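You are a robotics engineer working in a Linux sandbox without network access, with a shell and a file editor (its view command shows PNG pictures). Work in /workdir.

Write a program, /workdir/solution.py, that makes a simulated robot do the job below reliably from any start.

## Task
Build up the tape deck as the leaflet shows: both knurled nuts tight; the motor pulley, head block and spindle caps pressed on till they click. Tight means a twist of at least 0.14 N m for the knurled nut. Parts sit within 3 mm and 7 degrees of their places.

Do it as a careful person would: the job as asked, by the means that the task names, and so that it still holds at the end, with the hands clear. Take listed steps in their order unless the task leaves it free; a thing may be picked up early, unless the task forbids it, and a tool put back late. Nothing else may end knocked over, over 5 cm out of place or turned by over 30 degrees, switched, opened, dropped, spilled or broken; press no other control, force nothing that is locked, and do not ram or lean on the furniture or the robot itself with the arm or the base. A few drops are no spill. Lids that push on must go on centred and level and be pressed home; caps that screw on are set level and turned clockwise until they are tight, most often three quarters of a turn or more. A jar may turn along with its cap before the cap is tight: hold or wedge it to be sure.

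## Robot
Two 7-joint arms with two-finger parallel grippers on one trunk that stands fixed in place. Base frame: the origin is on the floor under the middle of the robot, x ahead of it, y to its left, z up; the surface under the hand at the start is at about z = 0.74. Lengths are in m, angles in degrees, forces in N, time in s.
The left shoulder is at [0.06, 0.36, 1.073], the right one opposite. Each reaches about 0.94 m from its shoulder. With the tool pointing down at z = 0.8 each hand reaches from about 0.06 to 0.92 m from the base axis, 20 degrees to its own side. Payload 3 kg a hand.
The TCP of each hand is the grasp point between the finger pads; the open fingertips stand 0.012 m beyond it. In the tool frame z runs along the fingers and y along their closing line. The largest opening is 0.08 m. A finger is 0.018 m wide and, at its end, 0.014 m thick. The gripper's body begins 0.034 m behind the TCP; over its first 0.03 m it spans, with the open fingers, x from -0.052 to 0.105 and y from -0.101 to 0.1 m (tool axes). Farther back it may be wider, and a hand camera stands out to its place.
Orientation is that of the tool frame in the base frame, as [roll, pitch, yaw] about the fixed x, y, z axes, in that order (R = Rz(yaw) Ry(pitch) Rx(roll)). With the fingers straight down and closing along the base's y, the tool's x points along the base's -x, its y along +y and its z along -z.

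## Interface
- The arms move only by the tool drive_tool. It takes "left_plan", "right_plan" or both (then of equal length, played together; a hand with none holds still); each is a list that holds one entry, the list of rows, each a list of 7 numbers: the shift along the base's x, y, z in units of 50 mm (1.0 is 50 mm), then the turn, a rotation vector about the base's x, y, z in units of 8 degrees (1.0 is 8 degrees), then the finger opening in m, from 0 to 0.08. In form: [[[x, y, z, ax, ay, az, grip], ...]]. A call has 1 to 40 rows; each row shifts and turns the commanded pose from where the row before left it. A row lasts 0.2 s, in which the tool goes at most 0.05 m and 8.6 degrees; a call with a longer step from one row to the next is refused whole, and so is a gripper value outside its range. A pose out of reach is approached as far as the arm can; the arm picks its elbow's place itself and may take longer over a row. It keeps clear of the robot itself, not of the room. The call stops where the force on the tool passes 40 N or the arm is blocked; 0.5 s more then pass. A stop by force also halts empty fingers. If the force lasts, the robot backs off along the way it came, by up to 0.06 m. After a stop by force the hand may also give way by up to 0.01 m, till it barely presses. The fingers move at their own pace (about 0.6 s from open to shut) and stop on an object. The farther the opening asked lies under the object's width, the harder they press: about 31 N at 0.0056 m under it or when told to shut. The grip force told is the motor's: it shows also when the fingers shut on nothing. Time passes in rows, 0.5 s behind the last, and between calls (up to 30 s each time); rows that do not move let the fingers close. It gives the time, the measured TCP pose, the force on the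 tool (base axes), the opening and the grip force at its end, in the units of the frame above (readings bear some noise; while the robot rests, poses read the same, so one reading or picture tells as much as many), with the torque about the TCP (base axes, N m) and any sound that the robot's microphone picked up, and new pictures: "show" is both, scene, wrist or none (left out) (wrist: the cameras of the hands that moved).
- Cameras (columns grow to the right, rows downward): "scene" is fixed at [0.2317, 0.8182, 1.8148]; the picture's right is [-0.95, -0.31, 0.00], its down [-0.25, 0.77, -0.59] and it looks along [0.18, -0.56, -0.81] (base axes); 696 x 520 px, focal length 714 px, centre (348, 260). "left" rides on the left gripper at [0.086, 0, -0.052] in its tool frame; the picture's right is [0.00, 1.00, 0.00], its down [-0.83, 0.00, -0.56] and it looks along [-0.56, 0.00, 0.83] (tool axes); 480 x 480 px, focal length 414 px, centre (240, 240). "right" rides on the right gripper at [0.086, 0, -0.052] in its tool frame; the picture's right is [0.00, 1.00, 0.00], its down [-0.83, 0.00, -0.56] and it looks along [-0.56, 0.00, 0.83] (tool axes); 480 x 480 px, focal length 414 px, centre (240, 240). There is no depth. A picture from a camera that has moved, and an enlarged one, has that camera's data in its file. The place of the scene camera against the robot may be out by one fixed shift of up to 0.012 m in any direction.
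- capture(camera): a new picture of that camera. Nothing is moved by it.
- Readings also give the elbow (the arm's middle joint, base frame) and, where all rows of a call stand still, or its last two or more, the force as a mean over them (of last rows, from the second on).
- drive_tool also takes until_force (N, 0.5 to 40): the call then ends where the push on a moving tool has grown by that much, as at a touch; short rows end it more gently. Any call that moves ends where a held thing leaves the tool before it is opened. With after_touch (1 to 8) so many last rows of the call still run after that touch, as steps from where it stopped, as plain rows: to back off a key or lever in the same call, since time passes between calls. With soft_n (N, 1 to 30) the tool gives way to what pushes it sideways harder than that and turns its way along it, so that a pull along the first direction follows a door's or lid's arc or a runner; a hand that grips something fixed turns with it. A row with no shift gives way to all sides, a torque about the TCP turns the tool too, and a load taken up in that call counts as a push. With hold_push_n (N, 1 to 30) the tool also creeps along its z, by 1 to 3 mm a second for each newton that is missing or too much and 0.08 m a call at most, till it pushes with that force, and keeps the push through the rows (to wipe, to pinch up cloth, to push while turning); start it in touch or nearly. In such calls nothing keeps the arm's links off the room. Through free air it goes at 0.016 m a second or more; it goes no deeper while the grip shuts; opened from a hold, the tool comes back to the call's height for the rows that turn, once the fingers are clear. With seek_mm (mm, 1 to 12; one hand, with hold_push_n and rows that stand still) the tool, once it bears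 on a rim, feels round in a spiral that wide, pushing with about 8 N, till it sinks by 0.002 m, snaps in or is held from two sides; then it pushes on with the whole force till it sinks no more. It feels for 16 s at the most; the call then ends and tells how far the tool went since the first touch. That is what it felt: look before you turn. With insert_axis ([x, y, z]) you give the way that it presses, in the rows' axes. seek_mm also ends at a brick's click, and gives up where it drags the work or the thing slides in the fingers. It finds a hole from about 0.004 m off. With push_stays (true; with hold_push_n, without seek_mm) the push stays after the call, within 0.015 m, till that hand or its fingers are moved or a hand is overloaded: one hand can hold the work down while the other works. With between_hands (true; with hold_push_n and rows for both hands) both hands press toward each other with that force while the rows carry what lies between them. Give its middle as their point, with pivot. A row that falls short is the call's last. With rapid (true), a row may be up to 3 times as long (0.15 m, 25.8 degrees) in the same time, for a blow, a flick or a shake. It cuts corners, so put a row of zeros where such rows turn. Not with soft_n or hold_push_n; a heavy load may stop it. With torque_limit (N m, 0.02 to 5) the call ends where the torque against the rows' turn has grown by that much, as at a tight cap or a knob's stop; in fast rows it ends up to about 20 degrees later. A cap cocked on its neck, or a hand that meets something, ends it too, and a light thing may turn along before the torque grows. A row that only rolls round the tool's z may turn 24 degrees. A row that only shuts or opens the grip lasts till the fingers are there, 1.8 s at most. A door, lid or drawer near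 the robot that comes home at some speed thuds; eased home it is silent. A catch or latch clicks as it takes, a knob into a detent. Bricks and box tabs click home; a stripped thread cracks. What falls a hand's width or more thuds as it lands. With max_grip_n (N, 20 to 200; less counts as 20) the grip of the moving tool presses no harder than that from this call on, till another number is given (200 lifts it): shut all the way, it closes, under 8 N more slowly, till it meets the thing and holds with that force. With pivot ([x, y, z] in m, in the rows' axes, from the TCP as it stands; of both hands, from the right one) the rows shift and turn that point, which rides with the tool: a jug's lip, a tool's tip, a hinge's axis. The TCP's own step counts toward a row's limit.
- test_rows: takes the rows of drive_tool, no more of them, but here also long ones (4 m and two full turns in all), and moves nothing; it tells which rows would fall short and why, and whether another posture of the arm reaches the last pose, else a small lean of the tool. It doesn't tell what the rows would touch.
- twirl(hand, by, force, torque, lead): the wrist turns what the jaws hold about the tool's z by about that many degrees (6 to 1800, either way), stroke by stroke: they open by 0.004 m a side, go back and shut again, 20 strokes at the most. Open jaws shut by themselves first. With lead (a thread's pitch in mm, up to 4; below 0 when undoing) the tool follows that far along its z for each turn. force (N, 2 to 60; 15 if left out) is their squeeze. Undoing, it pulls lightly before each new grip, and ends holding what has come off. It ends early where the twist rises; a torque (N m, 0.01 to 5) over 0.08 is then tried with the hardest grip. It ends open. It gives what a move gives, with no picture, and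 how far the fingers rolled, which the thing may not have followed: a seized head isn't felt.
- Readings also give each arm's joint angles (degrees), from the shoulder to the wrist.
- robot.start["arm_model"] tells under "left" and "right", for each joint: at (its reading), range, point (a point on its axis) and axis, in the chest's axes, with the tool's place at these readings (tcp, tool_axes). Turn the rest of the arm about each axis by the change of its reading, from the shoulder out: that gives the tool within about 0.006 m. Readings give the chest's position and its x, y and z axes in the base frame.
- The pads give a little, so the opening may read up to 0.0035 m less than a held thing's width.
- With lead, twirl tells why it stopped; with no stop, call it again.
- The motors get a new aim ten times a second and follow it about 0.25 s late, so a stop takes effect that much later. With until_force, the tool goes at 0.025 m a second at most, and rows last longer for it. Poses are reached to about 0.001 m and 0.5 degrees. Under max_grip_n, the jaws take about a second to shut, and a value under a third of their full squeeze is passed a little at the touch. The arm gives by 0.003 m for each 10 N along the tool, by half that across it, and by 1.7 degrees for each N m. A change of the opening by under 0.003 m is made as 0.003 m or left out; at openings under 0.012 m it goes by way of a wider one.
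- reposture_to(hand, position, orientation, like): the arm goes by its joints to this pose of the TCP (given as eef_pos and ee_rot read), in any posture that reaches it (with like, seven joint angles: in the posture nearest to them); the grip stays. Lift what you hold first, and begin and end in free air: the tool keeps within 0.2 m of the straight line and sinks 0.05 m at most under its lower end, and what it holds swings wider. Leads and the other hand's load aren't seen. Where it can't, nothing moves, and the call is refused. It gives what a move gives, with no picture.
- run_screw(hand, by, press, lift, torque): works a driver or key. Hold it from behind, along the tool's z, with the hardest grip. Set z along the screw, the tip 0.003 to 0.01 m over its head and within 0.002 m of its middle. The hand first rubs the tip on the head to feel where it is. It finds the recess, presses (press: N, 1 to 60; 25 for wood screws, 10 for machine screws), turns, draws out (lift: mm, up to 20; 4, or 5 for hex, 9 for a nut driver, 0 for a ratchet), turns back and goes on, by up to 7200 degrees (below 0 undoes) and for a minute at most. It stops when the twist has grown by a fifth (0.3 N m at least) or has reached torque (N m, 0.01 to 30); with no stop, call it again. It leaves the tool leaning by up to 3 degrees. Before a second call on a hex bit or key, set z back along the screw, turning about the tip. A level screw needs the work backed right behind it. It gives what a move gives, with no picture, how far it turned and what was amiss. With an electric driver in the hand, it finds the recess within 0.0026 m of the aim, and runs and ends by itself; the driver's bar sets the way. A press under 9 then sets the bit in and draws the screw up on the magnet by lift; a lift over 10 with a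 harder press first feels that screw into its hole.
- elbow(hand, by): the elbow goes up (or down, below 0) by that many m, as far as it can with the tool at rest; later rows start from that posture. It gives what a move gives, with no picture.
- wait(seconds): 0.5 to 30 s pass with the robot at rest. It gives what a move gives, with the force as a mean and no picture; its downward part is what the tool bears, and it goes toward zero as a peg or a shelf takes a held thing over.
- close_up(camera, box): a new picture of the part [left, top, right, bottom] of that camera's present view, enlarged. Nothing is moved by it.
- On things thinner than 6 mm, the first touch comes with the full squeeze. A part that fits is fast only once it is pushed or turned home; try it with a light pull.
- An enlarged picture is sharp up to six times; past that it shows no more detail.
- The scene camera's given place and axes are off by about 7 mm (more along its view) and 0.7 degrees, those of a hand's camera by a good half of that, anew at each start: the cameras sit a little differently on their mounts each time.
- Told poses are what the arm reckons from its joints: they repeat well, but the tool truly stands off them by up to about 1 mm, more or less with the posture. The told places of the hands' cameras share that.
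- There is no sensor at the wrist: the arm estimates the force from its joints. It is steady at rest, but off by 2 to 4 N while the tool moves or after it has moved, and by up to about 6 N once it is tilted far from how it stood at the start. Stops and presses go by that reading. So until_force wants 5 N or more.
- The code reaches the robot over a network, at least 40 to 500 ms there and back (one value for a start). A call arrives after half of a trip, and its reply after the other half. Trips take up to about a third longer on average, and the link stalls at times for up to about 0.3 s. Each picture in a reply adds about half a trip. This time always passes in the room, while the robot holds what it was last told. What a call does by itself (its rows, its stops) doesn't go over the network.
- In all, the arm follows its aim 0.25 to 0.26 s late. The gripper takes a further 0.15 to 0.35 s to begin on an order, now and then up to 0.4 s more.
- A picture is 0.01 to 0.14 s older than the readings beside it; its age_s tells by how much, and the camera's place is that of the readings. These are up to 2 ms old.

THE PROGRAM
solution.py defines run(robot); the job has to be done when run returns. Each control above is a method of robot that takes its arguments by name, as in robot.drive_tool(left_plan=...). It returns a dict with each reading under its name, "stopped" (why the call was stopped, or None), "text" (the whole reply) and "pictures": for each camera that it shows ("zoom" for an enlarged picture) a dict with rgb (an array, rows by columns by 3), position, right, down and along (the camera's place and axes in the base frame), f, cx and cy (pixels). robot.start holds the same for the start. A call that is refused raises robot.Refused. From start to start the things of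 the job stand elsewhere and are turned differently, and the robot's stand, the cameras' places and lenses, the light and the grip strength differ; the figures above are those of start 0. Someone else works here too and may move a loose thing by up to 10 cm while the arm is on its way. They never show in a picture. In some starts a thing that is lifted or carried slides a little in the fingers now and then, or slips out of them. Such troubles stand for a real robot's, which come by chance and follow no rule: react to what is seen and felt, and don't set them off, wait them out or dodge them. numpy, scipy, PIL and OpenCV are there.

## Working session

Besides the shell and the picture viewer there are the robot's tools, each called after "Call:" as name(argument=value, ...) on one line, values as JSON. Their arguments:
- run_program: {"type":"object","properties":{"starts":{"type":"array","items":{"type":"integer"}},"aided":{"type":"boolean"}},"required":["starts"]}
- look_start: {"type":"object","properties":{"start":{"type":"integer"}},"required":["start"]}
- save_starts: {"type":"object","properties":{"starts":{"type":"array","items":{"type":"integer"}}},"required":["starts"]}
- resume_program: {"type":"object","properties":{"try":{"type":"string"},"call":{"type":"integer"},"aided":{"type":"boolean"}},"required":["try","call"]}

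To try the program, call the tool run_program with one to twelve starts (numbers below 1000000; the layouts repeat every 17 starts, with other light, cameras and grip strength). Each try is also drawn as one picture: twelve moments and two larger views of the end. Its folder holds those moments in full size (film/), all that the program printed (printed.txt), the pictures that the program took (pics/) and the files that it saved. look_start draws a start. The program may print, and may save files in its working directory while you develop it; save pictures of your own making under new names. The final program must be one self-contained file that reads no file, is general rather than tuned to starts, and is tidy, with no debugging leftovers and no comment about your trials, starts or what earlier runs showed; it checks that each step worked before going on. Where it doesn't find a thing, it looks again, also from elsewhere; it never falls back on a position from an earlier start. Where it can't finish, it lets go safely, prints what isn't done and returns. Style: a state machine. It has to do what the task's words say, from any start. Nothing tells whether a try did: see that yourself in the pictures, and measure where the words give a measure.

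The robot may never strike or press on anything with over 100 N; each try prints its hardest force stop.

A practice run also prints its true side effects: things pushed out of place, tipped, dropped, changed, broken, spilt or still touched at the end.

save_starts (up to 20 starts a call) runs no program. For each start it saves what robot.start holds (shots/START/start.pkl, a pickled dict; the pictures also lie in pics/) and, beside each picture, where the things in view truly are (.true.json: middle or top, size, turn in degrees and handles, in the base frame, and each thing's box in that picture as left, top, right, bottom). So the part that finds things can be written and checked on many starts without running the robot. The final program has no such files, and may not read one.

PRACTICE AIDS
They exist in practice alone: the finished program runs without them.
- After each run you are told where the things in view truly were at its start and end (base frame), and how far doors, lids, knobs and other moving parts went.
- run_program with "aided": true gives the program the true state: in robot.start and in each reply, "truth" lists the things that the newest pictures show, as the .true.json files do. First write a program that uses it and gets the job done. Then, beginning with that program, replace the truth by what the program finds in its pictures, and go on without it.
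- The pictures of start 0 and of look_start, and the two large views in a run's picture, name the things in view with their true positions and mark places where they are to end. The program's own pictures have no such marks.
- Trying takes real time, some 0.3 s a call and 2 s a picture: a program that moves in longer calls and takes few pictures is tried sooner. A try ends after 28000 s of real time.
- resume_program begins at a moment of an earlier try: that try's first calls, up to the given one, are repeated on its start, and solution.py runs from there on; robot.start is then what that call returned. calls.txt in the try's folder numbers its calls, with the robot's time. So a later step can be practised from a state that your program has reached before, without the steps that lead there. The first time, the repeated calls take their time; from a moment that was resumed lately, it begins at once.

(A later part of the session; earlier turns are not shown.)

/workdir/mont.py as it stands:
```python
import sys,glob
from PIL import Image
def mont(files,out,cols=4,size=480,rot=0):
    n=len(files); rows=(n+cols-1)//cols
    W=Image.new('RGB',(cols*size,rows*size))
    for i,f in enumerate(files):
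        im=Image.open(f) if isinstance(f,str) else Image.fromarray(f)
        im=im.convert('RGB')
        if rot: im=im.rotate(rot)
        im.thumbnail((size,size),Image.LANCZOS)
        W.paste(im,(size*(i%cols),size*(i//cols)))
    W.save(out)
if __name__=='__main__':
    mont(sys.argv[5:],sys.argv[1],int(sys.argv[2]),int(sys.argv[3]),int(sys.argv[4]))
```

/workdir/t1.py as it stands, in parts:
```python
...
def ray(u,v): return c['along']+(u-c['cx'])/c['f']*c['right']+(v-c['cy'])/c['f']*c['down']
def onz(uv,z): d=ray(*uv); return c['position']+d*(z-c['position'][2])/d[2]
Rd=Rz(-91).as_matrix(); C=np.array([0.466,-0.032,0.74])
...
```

View /workdir/v/a.png

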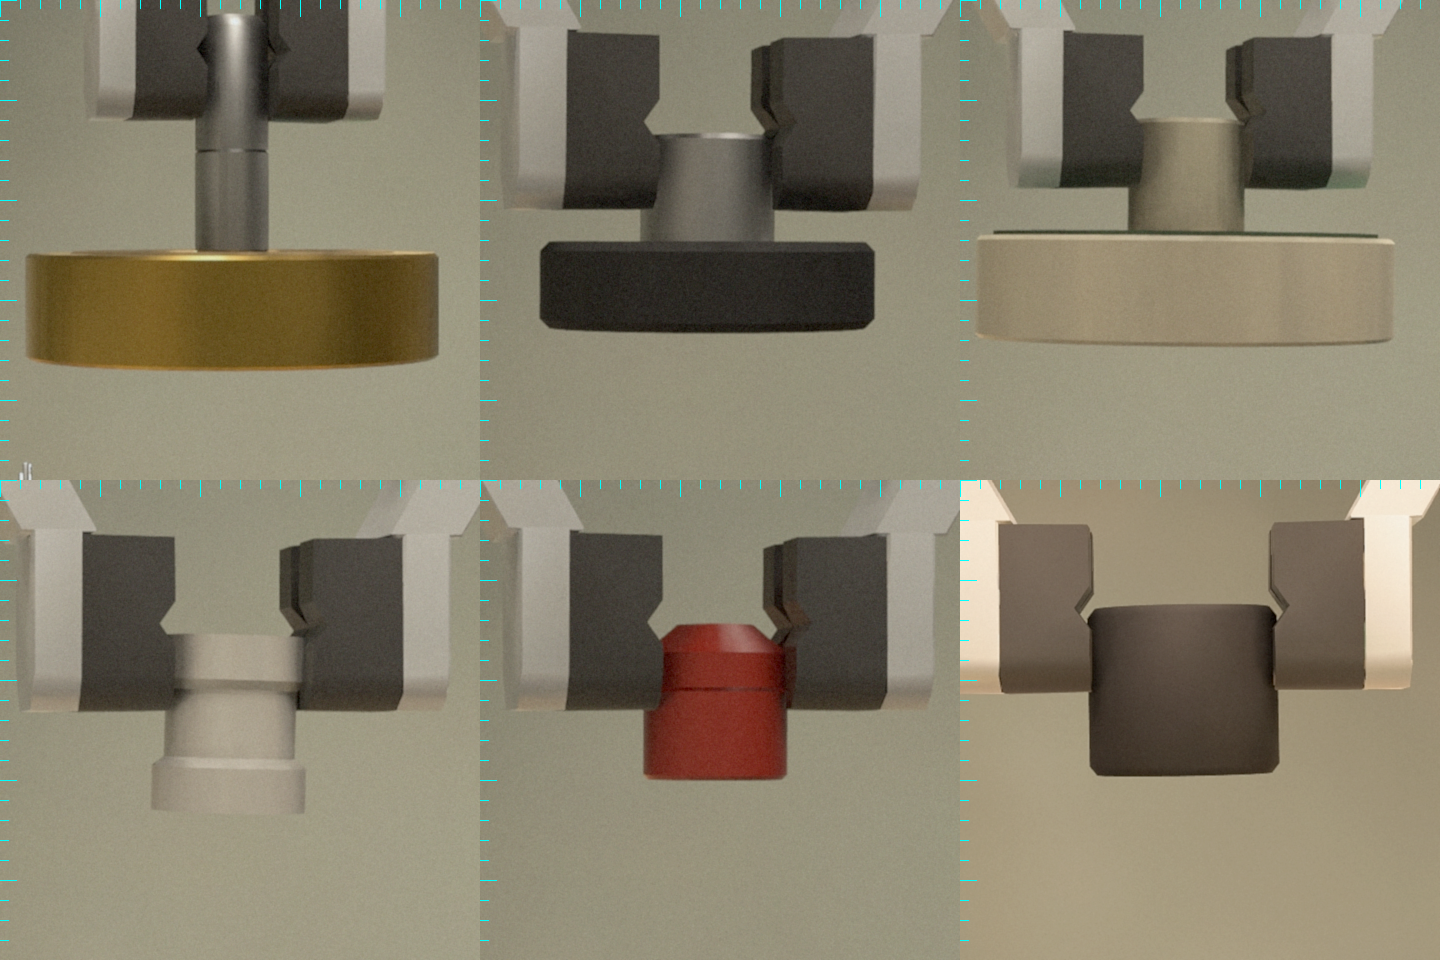

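```bash
mkdir -p /workdir/src; cd /workdir; cat > src/a_geom.py <<'E'
"""Builds up the tape deck with a two-armed robot.

The hand cameras fit models of the deck and its parts to picture edges. A state machine takes
the parts in the leaflet's order: find, stand upright if need be, pick, fit on, fasten, check.
"""
from dataclasses import dataclass, field
from enum import Enum, auto

import cv2
import numpy as np
from scipy.optimize import least_squares
from scipy.spatial.transform import Rotation

MM = 1e-3
DEG = np.pi / 180
X, Y, Z = np.eye(3)
HANDS = ("left", "right")


# ---------------------------------------------------------------- geometry

def unit(v):
    v = np.asarray(v, float)
    return v / np.maximum(np.linalg.norm(v, axis=-1, keepdims=True), 1e-12)


def turn(vector):
    """Rotation matrix of a rotation vector."""
    return cv2.Rodrigues(np.asarray(vector, float))[0]


def turn_vector(matrix):
    return Rotation.from_matrix(matrix).as_rotvec()


def turn_between(a, b):
    """The shortest rotation that takes direction a to direction b."""
    axis = np.cross(a, b)
    size = np.linalg.norm(axis)
    if size < 1e-9:
        axis = unit(np.cross(a, X if abs(a[0]) < 0.9 else Y))
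        return np.eye(3) if a @ b > 0 else turn(axis * np.pi)
    return turn(axis / size * np.arctan2(size, a @ b))


def angle_between(a, b):
    return float(np.arccos(np.clip(unit(a) @ unit(b), -1, 1)))


def wrap(angle):
    return (angle + np.pi) % (2 * np.pi) - np.pi


def frame(rotation=None, place=(0, 0, 0)):
    pose = np.eye(4)
    if rotation is not None:
        pose[:3, :3] = rotation
    pose[:3, 3] = place
    return pose


def invert(pose):
    return frame(pose[:3, :3].T, -pose[:3, :3].T @ pose[:3, 3])


def apply(pose, points):
    return np.asarray(points, float) @ pose[:3, :3].T + pose[:3, 3]


def shifted(pose, by):
    return frame(pose[:3, :3], pose[:3, 3] + by)


def nudged(pose, twist):
    """The pose shifted by twist[:3] and turned about its own origin by twist[3:]."""
    return frame(turn(twist[3:]) @ pose[:3, :3], pose[:3, 3] + twist[:3])


def twist_between(start, end):
    return np.r_[end[:3, 3] - start[:3, 3], turn_vector(end[:3, :3] @ start[:3, :3].T)]


def tilt_of(pose):
    return angle_between(pose[:3, 2], Z)


def yaw_of(pose):
    return float(np.arctan2(pose[1, 0], pose[0, 0]))


def spread(low, high, step):
    """Middles of equal pieces, none longer than step, between low and high."""
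    count = max(1, int(np.ceil(abs(high - low) / step - 1e-9)))
    return low + (high - low) * (np.arange(count) + 0.5) / count


E
cat > src/b_shape.py <<'E'
# ---------------------------------------------------------------- shapes

class Shape:
    """A rigid thing as its edges, its coloured skin and the solids that hide what lies behind.

    Shapes are put together from sizes in mm and answer in m.
    """

    def __init__(self, step):
        self.step = step
        self.edges = np.zeros((0, 14))   # point, tangent, two face normals, rounding, length
        self.walls = np.zeros((0, 7))    # axis point, radius, normal (outward, upward), length
        self.skin = np.zeros((0, 6))     # point, normal
        self.colours = np.zeros(0, "U8")
        self.tubes = np.zeros((0, 6))    # x, y, outer radius, inner radius, bottom, top
        self.boxes = np.zeros((0, 6))    # low corner, high corner

    def _add_edges(self, points, tangent, first, second, length, rounding=0.0):
        rows = np.zeros((len(points), 14))
        rows[:, 0:3], rows[:, 3:6] = np.asarray(points) * MM, tangent
        rows[:, 6:9], rows[:, 9:12] = first, second
        rows[:, 12], rows[:, 13] = rounding * MM, length * MM
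        self.edges = np.vstack([self.edges, rows])

    def _add_skin(self, points, normals, colour):
        rows = np.zeros((len(points), 6))
        rows[:, :3], rows[:, 3:] = np.asarray(points) * MM, normals
        self.skin = np.vstack([self.skin, rows])
        self.colours = np.r_[self.colours, [colour] * len(rows)]

    def _around(self, radius, step, least):
        angles = spread(0, 2 * np.pi, min(step / max(radius, 1e-6), 2 * np.pi / least))
        return np.c_[np.cos(angles), np.sin(angles), np.zeros(len(angles))]

    def ring(self, middle, radius, first=(0, 1), second=(0, 1), weight=1.0):
        """A level circular edge; the two face normals are given as (outward, upward)."""
        out = self._around(radius, self.step, 14)
        self._add_edges(np.array(middle) + radius * out, np.cross(Z, out),
                        first[0] * out + first[1] * Z, second[0] * out + second[1] * Z,
                        weight * 2 * np.pi * radius / len(out))
        return self

    def line(self, start, end, first, second, rounding=0.0):
        """A straight edge between two faces; a rounded one is given by its core line."""
        start, end = np.array(start, float), np.array(end, float)
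        length = np.linalg.norm(end - start)
        along = spread(0, 1, self.step / length)[:, None]
        self._add_edges(start + along * (end - start), unit(end - start), first, second,
                        length / len(along), rounding)
        return self

    def loop(self, corners, normal):
        """A closed figure drawn on a face."""
        for start, end in zip(corners, corners[1:] + corners[:1]):
            self.line(start, end, normal, normal)
        return self

    def patch(self, low, high, normal, colour):
        """A flat coloured rectangle."""
        axes = [spread(a, b, 2 * self.step) for a, b in zip(low, high)]
        self._add_skin(np.stack(np.meshgrid(*axes), -1).reshape(-1, 3), normal, colour)
        return self

    def lathe(self, profile, at=(0, 0, 0), bore=0.0):
        """A round body. Its profile, (radius, height, colour onward), runs out, up and back in."""
        at = np.array(at, float)
        corners = np.array([corner[:2] for corner in profile], float)
        sides = np.diff(corners, axis=0)
        lengths = np.linalg.norm(sides, axis=1)
        normals = np.c_[sides[:, 1], -sides[:, 0]] / lengths[:, None]
        for i, (radius, height) in enumerate(corners):
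            before, after = max(i - 1, 0), min(i, len(sides) - 1)
            if radius > 0:
                crowded = min(lengths[before], lengths[after]) < 1.2
                self.ring(at + height * Z, radius, normals[before], normals[after],
                          0.6 if crowded else 1.0)
        for i, (side, length, normal) in enumerate(zip(sides, lengths, normals)):
            if normal[0] > 0.3:
                spots = corners[i] + spread(0, 1, 0.7 * self.step / length)[:, None] * side
                rows = [(*(at + h * Z) * MM, r * MM, *normal, length / len(spots) * MM)
                        for r, h in spots]
                self.walls = np.vstack([self.walls, rows])
                tube = (at[0], at[1], corners[i:i + 2, 0].min() - 0.15, bore,
                        at[2] + corners[i, 1] + 0.02, at[2] + corners[i + 1, 1] - 0.02)
                self.tubes = np.vstack([self.tubes, np.array(tube) * MM])
            if len(profile[i]) > 2 and length > 1.2:
                for radius, height in corners[i] + spread(0, 1, 2 * self.step / length)[:, None] * side:
                    out = self._around(radius, 2 * self.step, 6)
                    self._add_skin(at + radius * out + height * Z,
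                                   normal[0] * out + normal[1] * Z, profile[i][2])
        return self

    def prism(self, corners, bottom, top, upright_edges=True):
        """The edges of an upright prism over anticlockwise corners."""
        corners = np.c_[np.array(corners, float), np.zeros(len(corners))]
        ends = np.roll(corners, -1, axis=0)
        normals = unit(np.cross(ends - corners, Z))
        for i, (start, end) in enumerate(zip(corners, ends)):
            self.line(start + top * Z, end + top * Z, normals[i], Z)
            if bottom < top:
                self.line(start + bottom * Z, end + bottom * Z, normals[i], -Z)
                if upright_edges:
                    self.line(start + bottom * Z, start + top * Z, normals[i - 1], normals[i])
        return self

    def block(self, low, high, rounding=0.0, colour=None):
        """A box with sharp or rounded edges."""
        low, high = np.array(low, float), np.array(high, float)
        core, axes = np.array([low + rounding, high - rounding]), np.eye(3)
        for a, b, c in ((0, 1, 2), (1, 2, 0), (2, 0, 1)):
            for i, j in ((0, 0), (0, 1), (1, 0), (1, 1)):
                start = core[i, b] * axes[b] + core[j, c] * axes[c]
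                self.line(start + core[0, a] * axes[a], start + core[1, a] * axes[a],
                          (2 * i - 1) * axes[b], (2 * j - 1) * axes[c], rounding)
            for side, face in ((-1, low), (1, high)) if colour else ():
                corners = core.copy()
                corners[:, a] = face[a]
                self.patch(corners[0], corners[1], side * axes[a], colour)
        return self.solid(low + 0.3 * rounding, high - 0.3 * rounding)

    def solid(self, low, high):
        """A box that only hides things."""
        self.boxes = np.vstack([self.boxes, np.r_[np.array(low) + 0.1, np.array(high) - 0.1] * MM])
        return self

    def hides(self, points, eye):
        """Which of the points lie behind this shape, seen from the eye."""
        rays = eye - points
        rays = np.where(np.abs(rays) < 1e-9, 1e-9, rays)
        hidden = np.zeros(len(points), bool)
        if len(self.tubes):
            x, y, outer, inner, bottom, top = self.tubes.T
            ends = (bottom - points[:, 2:]) / rays[:, 2:], (top - points[:, 2:]) / rays[:, 2:]
            near, far = np.maximum(np.minimum(*ends), 0), np.minimum(np.maximum(*ends), 1)
            dx, dy, rx, ry = points[:, :1] - x, points[:, 1:2] - y, rays[:, :1], rays[:, 1:2]
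            closest = np.minimum(np.maximum(-(dx * rx + dy * ry) / (rx * rx + ry * ry), near), far)
            at_closest, at_near, at_far = (np.hypot(dx + t * rx, dy + t * ry)
                                           for t in (closest, near, far))
            hidden |= ((near < far) & (at_closest < outer)
                       & (np.maximum(at_near, at_far) > inner)).any(1)
        if len(self.boxes):
            ends = [(corner - points[:, None]) / rays[:, None]
                    for corner in (self.boxes[:, :3], self.boxes[:, 3:])]
            near, far = np.minimum(*ends).max(2), np.maximum(*ends).min(2)
            hidden |= (np.maximum(near, 0) < np.minimum(far, 1)).any(1)
        return hidden

    def outline(self, eye):
        """Points, tangents and lengths of the edges and silhouettes that the eye sees."""
        edges = self.edges
        sight = unit(eye - edges[:, :3])
        first, second = ((sight * edges[:, k:k + 3]).sum(1) > 0.03 for k in (6, 9))
        shown = np.where(edges[:, 12] > 0, first != second, first | second)
        edges, sight = edges[shown], sight[shown]
        outward = unit(np.cross(edges[:, 3:6], sight))
        outward *= np.sign((outward * (edges[:, 6:9] + edges[:, 9:12])).sum(1))[:, None]
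        rows = [np.c_[edges[:, :3] + edges[:, 12:13] * outward, edges[:, 3:6], edges[:, 13]]]
        offset = eye - self.walls[:, :3]
        radius, out, up, length = self.walls[:, 3:].T
        cosine = (radius - up * offset[:, 2] / out) / np.maximum(np.hypot(*offset[:, :2].T), 1e-9)
        for side in (-1, 1):
            angle = np.arctan2(offset[:, 1], offset[:, 0]) + side * np.arccos(np.clip(cosine, -1, 1))
            radial = np.c_[np.cos(angle), np.sin(angle), np.zeros(len(angle))]
            rows.append(np.c_[self.walls[:, :3] + radius[:, None] * radial,
                              out[:, None] * Z - up[:, None] * radial, length][np.abs(cosine) < 1])
        rows = np.vstack(rows)
        rows = rows[~self.hides(rows[:, :3], eye)]
        return rows[:, :3], rows[:, 3:6], rows[:, 6]

    def surface(self, eye):
        """Points and colours of the skin that faces the eye."""
        facing = (unit(eye - self.skin[:, :3]) * self.skin[:, 3:]).sum(1) > 0.25
        points, colours = self.skin[facing, :3], self.colours[facing]
        shown = ~self.hides(points, eye)
        return points[shown], colours[shown]


E
cat > src/d_fit.py <<'E'
# ---------------------------------------------------------------- fitting shapes to pictures

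class View:
    """One picture, with the pose of its camera and of the fingers in front of it."""

    def __init__(self, picture, mount, opening):
        self.rgb = np.ascontiguousarray(picture["rgb"])
        self.f, self.middle = picture["f"], np.array([picture["cx"], picture["cy"]]) - 0.5
        u, _, vt = np.linalg.svd(np.c_[picture["right"], picture["down"], picture["along"]])
        self.told = frame(u @ vt, picture["position"])
        self.mount, self.opening = mount, opening
        self._levels = {}

    @property
    def pose(self):
        return self.told @ self.mount.error

    @property
    def tool(self):
        return self.told @ invert(CAMERA)

    @property
    def eye(self):
        return self.pose[:3, 3]

    def project(self, points):
        """Pixels and depths of points in the base frame."""
        local = apply(invert(self.pose), points)
        depth = np.maximum(local[..., 2], 1e-3)
        return self.middle + self.f * local[..., :2] / depth[..., None], depth

    def on_level(self, pixels, height):
        """Where the rays through these pixels meet a level plane."""
        flat = (np.asarray(pixels, float) - self.middle) / self.f
        rays = np.concatenate([flat, np.ones_like(flat[..., :1])], -1) @ self.pose[:3, :3].T
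        return self.eye + rays * (height - self.eye[2]) / rays[..., 2:]

    def inside(self, pixels, border=0.0):
        size = np.array(self.rgb.shape[1::-1]) - 1
        return ((pixels >= border) & (pixels <= size - border)).all(-1)

    def open_to(self, points, blockers=(), fingers=True):
        """Which points are hidden neither by the fingers nor by the blockers, (shape, pose)."""
        blockers = list(blockers)
        if fingers:
            blockers += [(FINGER_SHADE, pose) for pose in finger_poses(self.tool, self.opening)]
        shown = np.ones(len(points), bool)
        for shape, pose in blockers:
            local = invert(pose)
            shown &= ~shape.hides(apply(local, points), apply(local, self.eye))
        return shown

    def level(self, blur):
        """The logarithm of the picture, blurred by about so many pixels."""
        key = int(round(2 * np.log2(max(blur, 0.7))))
        if key not in self._levels:
            smooth = cv2.GaussianBlur(self.rgb.astype(np.float32), (0, 0), 2 ** (key / 2))
            self._levels[key] = cv2.log(smooth + 24)
        return self._levels[key]

    def forget(self):
        self._levels = {}


def sample(image, pixels):
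    return cv2.remap(image, pixels.astype(np.float32), None, cv2.INTER_LINEAR,
                     borderMode=cv2.BORDER_REPLICATE)


@dataclass
class Trace:
    """A shape's outline in one view."""
    points: np.ndarray      # in the base frame
    pixels: np.ndarray
    normals: np.ndarray     # across the outline, in the picture
    across: np.ndarray      # the same direction in the base frame
    lengths: np.ndarray     # of outline that each point stands for, in m
    scale: np.ndarray       # m per pixel


def trace(shape, pose, view, blockers=(), fingers=True, border=2.0):
    points, tangents, lengths = shape.outline(apply(invert(pose), view.eye))
    points, tangents = apply(pose, points), tangents @ pose[:3, :3].T
    pixels, depth = view.project(points)
    across = np.cross(tangents, unit(points - view.eye))
    foreshortening = np.linalg.norm(across, axis=1)
    keep = view.inside(pixels, border) & (foreshortening > 0.15) & (depth > 0.02)
    keep[keep] = view.open_to(points[keep], blockers, fingers)
    across = unit(across[keep])
    flat = across @ view.pose[:3, :2]
    size = np.linalg.norm(flat, axis=1)
    return Trace(points[keep], pixels[keep], flat / size[:, None], across,
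                 (lengths * foreshortening)[keep], depth[keep] * size / view.f)


def edges_near(view, line, reach):
    """The three clearest picture edges across each point of a trace: offsets in m, strengths."""
    scale = float(np.median(line.scale))
    step = max(0.6, reach / scale / 9)
    count = max(4, int(np.ceil(reach / scale / step))) + 2
    steps = np.arange(-count, count + 1) * step
    image = view.level(0.8 * step)
    pixels = line.pixels[:, None] + steps[:, None] * line.normals[:, None]
    along = line.normals[:, None, ::-1] * (1, -1) * max(1.3 * step, min(4.0, 0.25 * MM / scale))
    before, middle, after = (sample(image, pixels + k * along) for k in (-1, 0, 1))
    profile = (before + middle + after) / 3
    slope = np.linalg.norm(profile[:, 2:] - profile[:, :-2], axis=2)
    sideways = np.linalg.norm(after - before, axis=2)[:, 1:-1] * step / np.linalg.norm(along[0])
    left, centre, right = slope[:, :-2], slope[:, 1:-1], slope[:, 2:]
    strength = centre ** 2 / (centre ** 2 + EDGE_CONTRAST ** 2 + 4 * sideways[:, 1:-1] ** 2)
    strength *= (centre > left) & (centre >= right) & view.inside(pixels[:, 2:-2])
    offsets = steps[2:-2] + step * 0.5 * (right - left) / np.maximum(2 * centre - left - right, 1e-6)
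    best = np.argsort(-strength * (1 + centre), axis=1)[:, :3]
    strength = np.take_along_axis(strength, best, 1)
    offsets = np.take_along_axis(offsets, best, 1) * (strength > 0)
    return offsets * line.scale[:, None], strength


@dataclass
class Fit:
    pose: np.ndarray
    support: float          # share of the outline that lies on picture edges
    length: float           # of the outline in view, in m
    shifts: np.ndarray      # by which each view would have the thing elsewhere

    @property
    def evidence(self):
        return (self.support - 0.4) * self.length


def refine(shape, pose, views, reaches, freedom, blockers=(), fingers=True, slack=0.5 * MM):
    """Draws a pose onto the picture edges, searching ever less far (reaches, in m).

    freedom is how far the pose may be off along and about each base axis; slack is how far
    the views may disagree with each other.
    """
    start, count = pose, len(views)
    shifts = np.zeros((count, 3))
    stiffness = np.r_[np.asarray(freedom, float), np.full(3 * count, slack if count > 1 else 1e-6)] ** -2.0
    support = length = 0.0
    for reach in reaches:
        rows = []
        for i, view in enumerate(views):
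            line = trace(shape, shifted(pose, shifts[i]), view, blockers, fingers)
            if len(line.points) < 4:
                continue
            slopes = np.zeros((len(line.points), 6 + 3 * count))
            slopes[:, :3] = slopes[:, 6 + 3 * i:9 + 3 * i] = line.across
            slopes[:, 3:6] = np.cross(line.points - pose[:3, 3] - shifts[i], line.across)
            rows.append((slopes, *edges_near(view, line, reach), line.lengths,
                         np.hypot(0.45 * line.scale, 0.1 * MM)))
        if not rows:
            return Fit(pose, 0.0, 0.0, shifts)
        slopes, offsets, strength, lengths, noise = (np.concatenate(part) for part in zip(*rows))
        so_far = np.r_[twist_between(start, pose), shifts.ravel()]
        step = np.zeros(len(so_far))
        for width in reach * np.geomspace(0.6, 0.15, 6):
            blur = np.maximum(noise, width)[:, None]
            match = strength * np.exp(-0.5 * ((offsets - (slopes @ step)[:, None]) / blur) ** 2)
            match /= match.sum(1, keepdims=True) + 0.15
            weights = match.sum(1) * lengths / (4 * MM) / blur[:, 0] ** 2
            aims = (match * offsets).sum(1) / np.maximum(match.sum(1), 1e-9)
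            step = np.linalg.solve(slopes.T @ (weights[:, None] * slopes) + np.diag(stiffness),
                                   slopes.T @ (weights * aims) - stiffness * so_far)
        pose, shifts = nudged(pose, step[:6]), shifts + step[6:].reshape(-1, 3)
        misses = (offsets - (slopes @ step)[:, None]) / (2 * noise[:, None])
        length = float(lengths.sum())
        support = float((strength * np.exp(-0.5 * misses ** 2)).max(1) @ lengths) / length
    return Fit(pose, support, length, shifts)


E
cat > src/c_models.py <<'E'
# ---------------------------------------------------------------- the things, measured in mm

TABLE = 0.74
EDGE_CONTRAST = 0.035

# The camera on its nominal mount, in the tool frame.
CAMERA = frame(np.c_[Y, (-0.8269, 0, -0.5623), (-0.5623, 0, 0.8269)], (0.086, 0, -0.052))
CAMERA[:3, :3] /= np.linalg.norm(CAMERA[:3, :3], axis=0)


def finger_poses(tool, opening):
    """Frames in the middle of both gripping faces; the second finger is the first, mirrored."""
    return (tool @ frame(None, (0, opening / 2, 0)),
            tool @ frame(np.diag([1.0, -1.0, 1.0]), (0, -opening / 2, 0)))


FINGER_SHADE = Shape(1).solid((-10.5, -2, -7), (10.5, 15.5, 13)).solid((-12, 5, -40), (12, 28, -4))


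class Mount:
    def __init__(self):
        self.error = np.eye(4)


E
cat > dev.py <<'E'
"""dev helpers: loads src/*.py into one namespace"""
import glob,os,pickle,sys,json,time
SRC=sorted(glob.glob('/workdir/src/*.py'))
for _f in SRC: exec(compile(open(_f).read(),_f,'exec'),globals())
from PIL import Image
from mont import mont
np.set_printoptions(precision=2,suppress=True,linewidth=200)
def overlay(view,items,box=None,scale=1,fingers=True,gamma=1.0,blockers=()):
    im=view.rgb
    if gamma!=1: im=(255*(im/255.)**gamma).astype(np.uint8)
    x0=y0=0
    if box is not None:
        x0,y0,x1,y1=[int(v) for v in box]; x0=max(x0,0); y0=max(y0,0); im=im[y0:y1,x0:x1]
    im=cv2.resize(im,None,fx=scale,fy=scale,interpolation=cv2.INTER_CUBIC)
    for k,(shape,pose) in enumerate(items):
        t=trace(shape,pose,view,blockers,fingers)
        for p,n in zip((t.pixels-(x0,y0)+0.5)*scale-0.5,t.normals):
            d=np.array([n[1],-n[0]])*1.5
            cv2.line(im,tuple(((p-d)*16).astype(int)),tuple(((p+d)*16).astype(int)),[(0,255,0),(255,0,255),(0,255,255)][k%3],1,cv2.LINE_AA,4)
    return im
def crop_overlay(view,items,P,half,size=320,**k):
    uv,d=view.project(np.array(P)); h=half*view.f/d
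    im=overlay(view,items,[uv[0]-h,uv[1]-h,uv[0]+h,uv[1]+h],size/(2*h),**k)
    return im[:size,:size]
E
cat > t2.py <<'E'
from dev import *
D=pickle.load(open('runs/004_start16/deck.pkl','rb'))
m=Mount(); V=[View(d['cam'],m,0.08) for d in D]
def pin(z0,z1,r=2.5): return [(r,z0),(r,z1-1),(r-0.9,z1),(0,z1)]
H=30
def hexa(x,y,a=0): return [(x+7.5*np.cos(t),y+7.5*np.sin(t)) for t in np.arange(6)*np.pi/3+a]
items={}
def mk():
    I={}
    I['rect']=Shape(3).prism([(-127,-85),(127,-85),(127,85),(-127,85)],H,H)
    for n,x,y,r,h,t in (('fly',22,-39,6,2,28),('idl',22,7,6,4,26),('mot',22,33,7,2,16),('gR',114,-3,6,26,48),('gL',-114,-3,6,26,48),('rR',85,53,8,18,54),('rL',-85,53,8,18,54)):
        I[n+'post']=Shape(1.5).lathe([(r,H),(r,H+h),(0,H+h)],(x,y,0))
        I[n+'pin']=Shape(1.5).lathe(pin(H+h,H+t)[0:],(x,y,0))
    for n,x in (('hR',87),('hL',-87)):
        I[n]=Shape(1.5).prism(hexa(x,-47,np.pi/2),H,H+22).lathe([(6,H),(6,H+22)],(x,-47,0)); I[n].walls=I[n].walls[:0]; I[n].edges=I[n].edges[:-2*len(I[n]._around(6,1.5,14))]
        I[n+'pin']=Shape(1.5).lathe(pin(H+22,H+38),(x,-47,0))
    return I
I=mk()
S=Shape(1)
for s in I.values():
    for a in ('edges','walls','tubes','boxes'): setattr(S,a,np.vstack([getattr(S,a),getattr(s,a)]))
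T0=frame(turn(Z*-91*DEG),(0.466,-0.032,0.74))
F=[]
for v in V:
    f=refine(S,T0,[v],np.array([8,5,3,2,1,1])*MM,[.01]*3+[.03]*3); F.append(f)
    print(f.support,twist_between(T0,f.pose)*[1e3,1e3,1e3,57,57,57])
Image.fromarray(overlay(V[3],[(S,F[3].pose)])[250:1200]).save('v/a.png')
E
python3 t2.py
```

```text
0.6397634797589937 [ 0.44 -2.12 -3.75  0.5   0.65 -0.21]
0.6810256539273176 [ 5.81 -2.33 -2.8   0.43 -0.15 -0.09]
0.6281431571472809 [-0.73 -5.68 -1.39  0.52 -0.12 -0.05]
0.602368369722785 [-0.36 -7.08  0.26  0.54 -0.23  0.11]
0.6111261973534131 [ 3.27  3.07 -1.85 -0.15  0.28 -0.21]
0.6004782274384045 [ 0.46  4.98 -3.5   0.04 -0.22 -0.28]
```

View /workdir/v/a.png

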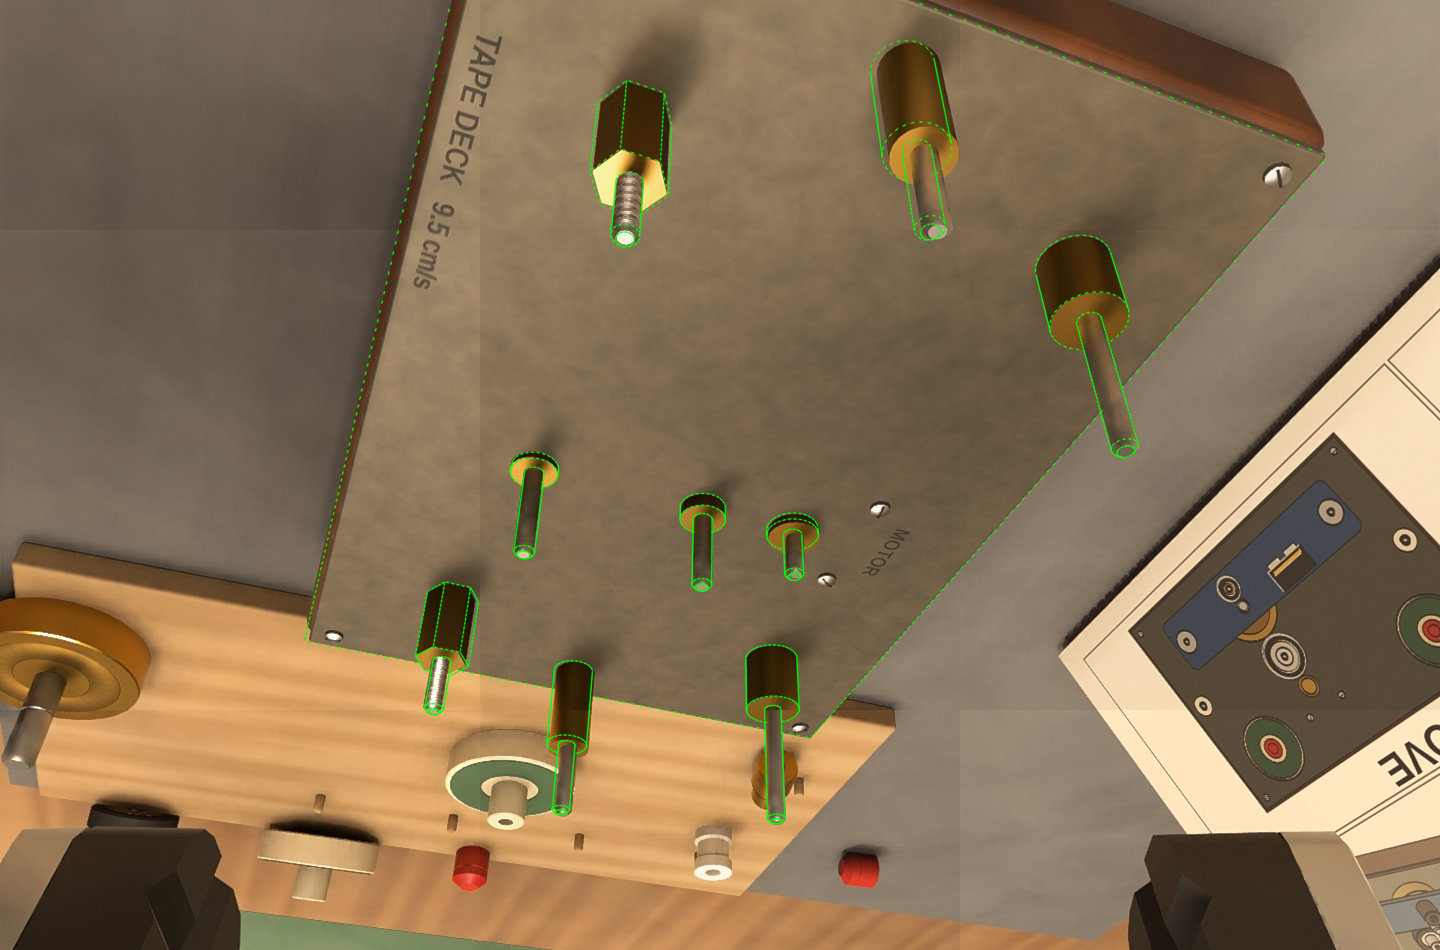

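```bash
cd /workdir; cat >> dev.py <<'E'
from scipy.spatial import cKDTree
def fitparams(build,p0,obs,reaches,sig=1.0,fingers=True,fixed=(),free=[.01]*3+[.05]*3,blockers=None,verbose=True):
    """obs: list of [views(list), pose]; each has its own free pose. returns params"""
    names=[k for k in p0 if k not in fixed]; p=dict(p0); n=len(names)
    for reach in reaches:
        S=build(p); Sd=[build({**p,k:p[k]+0.003}) for k in names]
        H=np.eye(n)/sig**2; g=-np.array([p[k]-p0[k] for k in names])/sig**2; sup=[]
        for o in obs:
            f=refine(S,o[1],o[0],[reach,reach],free,fingers=fingers); o[1]=f.pose; sup.append(f.support)
            A=[];B=[];W=[];R=[]
            for vi,v in enumerate(o[0]):
                T=shifted(o[1],f.shifts[vi])
                t=trace(S,T,v,(),fingers)
                if len(t.points)<4: continue
                off,st=edges_near(v,t,reach)
                blur=np.maximum(np.hypot(0.45*t.scale,0.06*MM),0.3*reach)[:,None]
                m=st*np.exp(-0.5*(off/blur)**2); m/=m.sum(1,keepdims=True)+0.15
                r=(m*off).sum(1)/np.maximum(m.sum(1),1e-9)
                J=np.zeros((len(r),n)); eye=apply(invert(T),v.eye)
                for j,s in enumerate(Sd):
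                    q=apply(T,s.outline(eye)[0]); d,i=cKDTree(q).query(t.points)
                    J[:,j]=((q[i]-t.points)*t.across).sum(1)/0.003*(d<0.02*MM)
                Bp=np.zeros((len(r),6+3*len(o[0]))); Bp[:,:3]=t.across; Bp[:,3:6]=np.cross(t.points-T[:3,3],t.across); Bp[:,6+3*vi:9+3*vi]=t.across
                A.append(J);B.append(Bp);W.append(m.sum(1)*t.lengths/(4*MM)/blur[:,0]**2);R.append(r)
            A,B,W,R=[np.concatenate(x) for x in (A,B,W,R)]
            Hb=B.T@(W[:,None]*B)+np.diag(np.r_[free,[0.5*MM if len(o[0])>1 else 1e-6]*3*len(o[0])]**-2.); K=np.linalg.solve(Hb,B.T@(W[:,None]*A))
            H+=A.T@(W[:,None]*A)-(A.T@(W[:,None]*B))@K; g+=A.T@(W*R)-K.T@(B.T@(W*R))
        d=np.linalg.solve(H,g)
        for k,x in zip(names,d): p[k]+=x
    sd=np.sqrt(np.diag(np.linalg.inv(H)))
    if verbose: print('support',np.round(np.mean(sup),3),' '.join(f'{k}={p[k]:.2f}' + (f'({s:.1f})' if s>0.3 else '') for k,s in zip(names,sd)))
    return p
E
cat > t2.py <<'E'
from dev import *
D=pickle.load(open('runs/004_start16/deck.pkl','rb'))
m=Mount(); V=[View(d['cam'],m,0.08) for d in D]
H=30
p0=dict(a=127,b=85,r=2.5,ch=1,rt=1.6,cx=22,fy=-39,iy=7,my=33,gx=114,gy=-3,rx=85,ry=53,hx=87,hy=-47,hr=7.5,hh=22,ht=38,sr=2.4,
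 fr=6,fh=2,ft=28,ir=6,ih=4,it=26,mr=7,mh=2,mt=16,gr=6,gh=26,gt=48,rr=8,rh=18,rtop=54,scx=120,scy=78,scr=3,msx=17,msy=51)
def build(p):
    globals().update({'_'+k:v for k,v in p.items()})
    S=Shape(2).prism([(-_a,-_b),(_a,-_b),(_a,_b),(-_a,_b)],H,H)
    for x,y,r,h,t in ((_cx,_fy,_fr,_fh,_ft),(_cx,_iy,_ir,_ih,_it),(_cx,_my,_mr,_mh,_mt),(_gx,_gy,_gr,_gh,_gt),(-_gx,_gy,_gr,_gh,_gt),(_rx,_ry,_rr,_rh,_rtop),(-_rx,_ry,_rr,_rh,_rtop)):
        S.lathe([(r,0),(r,h),(_r,h),(_r,t-_ch),(_rt,t),(0,t)],(x,y,H))
    for x in (_hx,-_hx):
        S.prism([(x+_hr*np.cos(t),_hy+_hr*np.sin(t)) for t in np.arange(6)*np.pi/3+np.pi/2],H,H+_hh)
        S.tubes=np.vstack([S.tubes,np.array([x,_hy,6.3,0,H+.02,H+_hh-.02])*MM])
        S.lathe([(_sr,_hh),(_sr,_ht-_ch),(_rt,_ht),(0,_ht)],(x,_hy,H))
    for x,y in ((_scx,_scy),(-_scx,_scy),(_scx,-_scy),(-_scx,-_scy),(_cx+_msx,_msy),(_cx-_msx,_msy)): S.ring((x,y,H+.2),_scr)
    return S
T0=frame(turn(Z*-91*DEG),(0.466,-0.032,0.74))
S=build(p0)
obs=[[[v],refine(S,T0,[v],np.array([8,5,3,2,1,1])*MM,[.01]*3+[.03]*3).pose] for v in V]
p=fitparams(build,p0,obs,np.array([2,2,2,1.5,1,1,.6,.6,.5])*MM,sig=2)
# hand-eye with scale
from ex import Rot
def handeye(told):
    M=[invert(o[0][0].pose)@o[1] for o in obs]
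    def res(x):
        E=frame(turn(x[3:6]),x[:3]); T=nudged(T0,np.r_[x[6:9],0,0,x[9]]); out=[]
        for C,m_ in zip(told,M):
            m_=m_.copy(); m_[:3,3]*=1+x[10]
            out.append(twist_between(T,C@E@m_)*[1e3,1e3,1e3,200,200,200])
        return np.concatenate(out)
    r=least_squares(res,np.zeros(11),x_scale=1e-3); print(r.x*1e3); print(r.fun.reshape(-1,6))
handeye([v.told for v in V])
handeye([frame(Rot.from_euler('xyz',d['rot'],degrees=True).as_matrix(),d['pos'])@CAMERA for d in D])
E
time python3 t2.py
```

```text
support 0.798 a=126.52(0.7) b=84.80(0.5) r=2.45 ch=0.84 rt=1.63 cx=22.17 fy=-39.19 iy=7.31 my=33.69 gx=113.97(0.7) gy=-1.92 rx=84.67(0.5) ry=53.48(0.3) hx=86.77(0.5) hy=-47.25 hr=7.09 hh=22.14 ht=38.31 sr=2.39 fr=6.05 fh=1.93 ft=28.13 ir=6.02 ih=3.86 it=26.11 mr=7.03 mh=2.84 mt=14.97 gr=5.97 gh=27.19 gt=48.34 rr=8.00 rh=17.90 rtop=54.24(0.3) scx=120.10(0.7) scy=77.32(0.5) scr=2.39 msx=17.22 msy=51.24(0.3)
[ 3.27  0.23 -8.07 -0.84 -2.39 -4.02 -0.53  0.28  6.92 -0.69 -5.93]
[[-0.12  0.07  0.11  1.14  0.07 -0.04]
 [ 0.28 -0.14  0.02  0.26 -1.02  0.01]
 [ 0.1  -0.13  0.54  0.84 -0.83  0.07]
 [-0.13  0.33  0.58  0.91 -0.35  0.37]
 [-0.19 -0.26  0.05 -0.05 -0.29  0.06]
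 [ 0.07  0.13 -1.3   1.42 -2.57 -0.47]]
[  3.4    0.93  -8.9   -0.12  -2.6   -3.13  -0.36   0.37   8.81  -2.31 -10.16]
[[ 0.03 -0.14  0.33  1.11  0.36 -0.11]
 [ 0.84 -0.59  0.31 -0.2  -1.2   0.09]
 [-0.36  0.35  0.51  0.79 -0.68 -0.62]
 [ 0.23  0.47  1.22  0.27 -0.68  0.55]
 [-0.92 -0.31 -0.3  -0.18  0.13  0.63]
 [ 0.19  0.22 -2.07  0.93 -2.63 -0.54]]
real	0m14.138s
user	0m19.169s
sys	0m0.647s
```

```bash
cd /workdir
cat > src/c_models.py <<'E'
# ---------------------------------------------------------------- the things, measured in mm

EDGE_CONTRAST = 0.035

# The camera on its nominal mount, in the tool frame.
CAMERA = frame(np.c_[Y, unit((-0.8269, 0, -0.5623)), unit((-0.5623, 0, 0.8269))], (0.086, 0, -0.052))


def finger_poses(tool, opening):
    """Frames in the middle of both gripping faces; the second finger is the first, mirrored."""
    return (tool @ frame(None, (0, opening / 2, 0)),
            tool @ frame(np.diag([1.0, -1.0, 1.0]), (0, -opening / 2, 0)))


FINGER_SHADE = Shape(1).solid((-10.5, -2, -7), (10.5, 15.5, 13)).solid((-12, 5, -40), (12, 28, -4))

# The deck's frame lies in the middle of its foot; y points to the reels.
DECK_TOP = 36.0
PINS = {  # x, y, radius and height of the post, height of the pin
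    "flywheel": (22, -39, 6, 2, 28), "idler": (22, 7.2, 6, 4, 26), "motor": (22, 33.4, 7, 3, 15),
    "stud 1": (-86, -47, 7, 22, 38), "stud 2": (86, -47, 7, 22, 38),
    "guide 1": (-113, -2, 6, 27, 48), "guide 2": (113, -2, 6, 27, 48),
    "reel 1": (-84, 53, 8, 18, 54), "reel 2": (84, 53, 8, 18, 54),
}


def pin_profile(foot, tip, radius=2.45):
    return [(radius, foot, "steel"), (radius, tip - 0.85), (radius - 0.85, tip), (0, tip)]


def deck_shape():
    shape = Shape(2.0).prism([(-125.6, -84.2), (125.6, -84.2), (125.6, 84.2), (-125.6, 84.2)],
                             DECK_TOP, DECK_TOP)
    shape.edges[:, 13] *= 0.4
    for name, (x, y, radius, post, tip) in PINS.items():
        if name.startswith("stud"):
            angles = np.arange(6) * np.pi / 3 + np.pi / 2
            shape.prism(np.c_[x + radius * np.cos(angles), y + radius * np.sin(angles)],
                        DECK_TOP, DECK_TOP + post)
            shape.tubes = np.vstack([shape.tubes, np.array(
                [x, y, 0.84 * radius, 0, DECK_TOP + 0.02, DECK_TOP + post - 0.02]) * MM])
            shape.lathe(pin_profile(post, tip), (x, y, DECK_TOP))
        else:
            shape.lathe([(radius, 0, "brass"), (radius, post, "brass")] + pin_profile(post, tip),
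                        (x, y, DECK_TOP))
    for x, y in ((119.2, 76.8), (-119.2, 76.8), (119.2, -76.8), (-119.2, -76.8), (5, 50.9), (39, 50.9)):
        shape.ring((x, y, DECK_TOP + 0.2), 2.4)
    return shape.solid((-127, -85, 0), (127, 85, DECK_TOP - 0.2))


DECK = deck_shape()


class Mount:
    def __init__(self):
        self.error = np.eye(4)


E
cat > t3.py <<'E'
from dev import *
D=pickle.load(open('runs/004_start16/deck.pkl','rb'))
m=Mount(); V=[View(d['cam'],m,0.08) for d in D]
T0=frame(turn(Z*-91*DEG),(0.466,-0.032,0.74))
F=[refine(DECK,T0,[v],np.array([10,8,5,3,2,1,1,.5])*MM,[.01]*3+[.03]*3) for v in V]
print([f.support for f in F])
M=[invert(v.pose)@f.pose for v,f in zip(V,F)]
def res(x):
    E=frame(turn(x[3:6]),x[:3]); T=nudged(T0,np.r_[x[6:9],0,0,x[9]])
    return np.concatenate([twist_between(T,v.told@E@m_)*[1e3,1e3,1e3,200,200,200] for v,m_ in zip(V,M)])
r=least_squares(res,np.zeros(10),x_scale=1e-3); print(r.x*1e3); print(r.fun.reshape(-1,6))
m.error=frame(turn(r.x[3:6]),r.x[:3])
p0=dict(xf=8.8,xb=-8.8,zb=-5.6,y1=8.2,y2=13.2,rho=3.5,zt=12)
def build(p):
    globals().update({'_'+k:v for k,v in p.items()})
    S=Shape(0.7)
    for s in (-1,1):
        y=lambda a:s*(40+a)
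        S.line((_xf,y(_y1),_zb+.5),(_xf,y(_y1),8),X,X)
        S.line((_xf,y(_y2),_zb+.5),(_xf,y(_y2),8),X,X)
        S.line((_xf,y(1),_zb),(_xf,y(7.5),_zb),X,-Z)
        S.line((_xb,y(0.5),_zb),(_xb,y(5),_zb),-X,-Z)
        S.line((_xf-_rho,y(1),_zt-_rho),(_xf-_rho,y(12),_zt-_rho),X,Z,_rho)
    return S
S=build(p0)
v=V[1]
f=refine(S,v.tool,[v],np.array([1.5,1,.5,.3])*MM,[.003]*3+[1e-5]*3,fingers=False); print(f.support,(invert(v.tool)@f.pose)[:3,3]*1e3)
a=overlay(v,[(S,v.tool),(S,f.pose)],[0,1040,300,1440],2,False,0.5); b=overlay(v,[(S,v.tool),(S,f.pose)],[1140,1040,1440,1440],2,False,0.5)
Image.fromarray(np.hstack([a,b])).save('v/a.png')
E
time python3 t3.py
```

```text
[0.8142381715139555, 0.7922509135761221, 0.8110007077571284, 0.7504845242382225, 0.794103634465182, 0.7636497061134665]
[ 3.99  0.29 -7.61 -0.48 -5.46 -1.19 -0.67 -0.08  0.94 -4.95]
[[-0.06  0.    0.04  0.52  0.25  0.15]
 [ 0.13 -0.    0.12  0.1  -0.44  0.01]
 [-0.16 -0.01 -0.    0.22  0.33 -0.03]
 [ 0.11  0.08 -0.22  0.38 -0.26 -0.  ]
 [ 0.17 -0.01 -0.07  0.11 -0.23  0.14]
 [-0.19 -0.05  0.13  0.43 -0.31 -0.27]]
0.7570362493032761 [ 1.28  0.12 -2.51]
real	0m2.920s
user	0m2.324s
sys	0m0.733s
```

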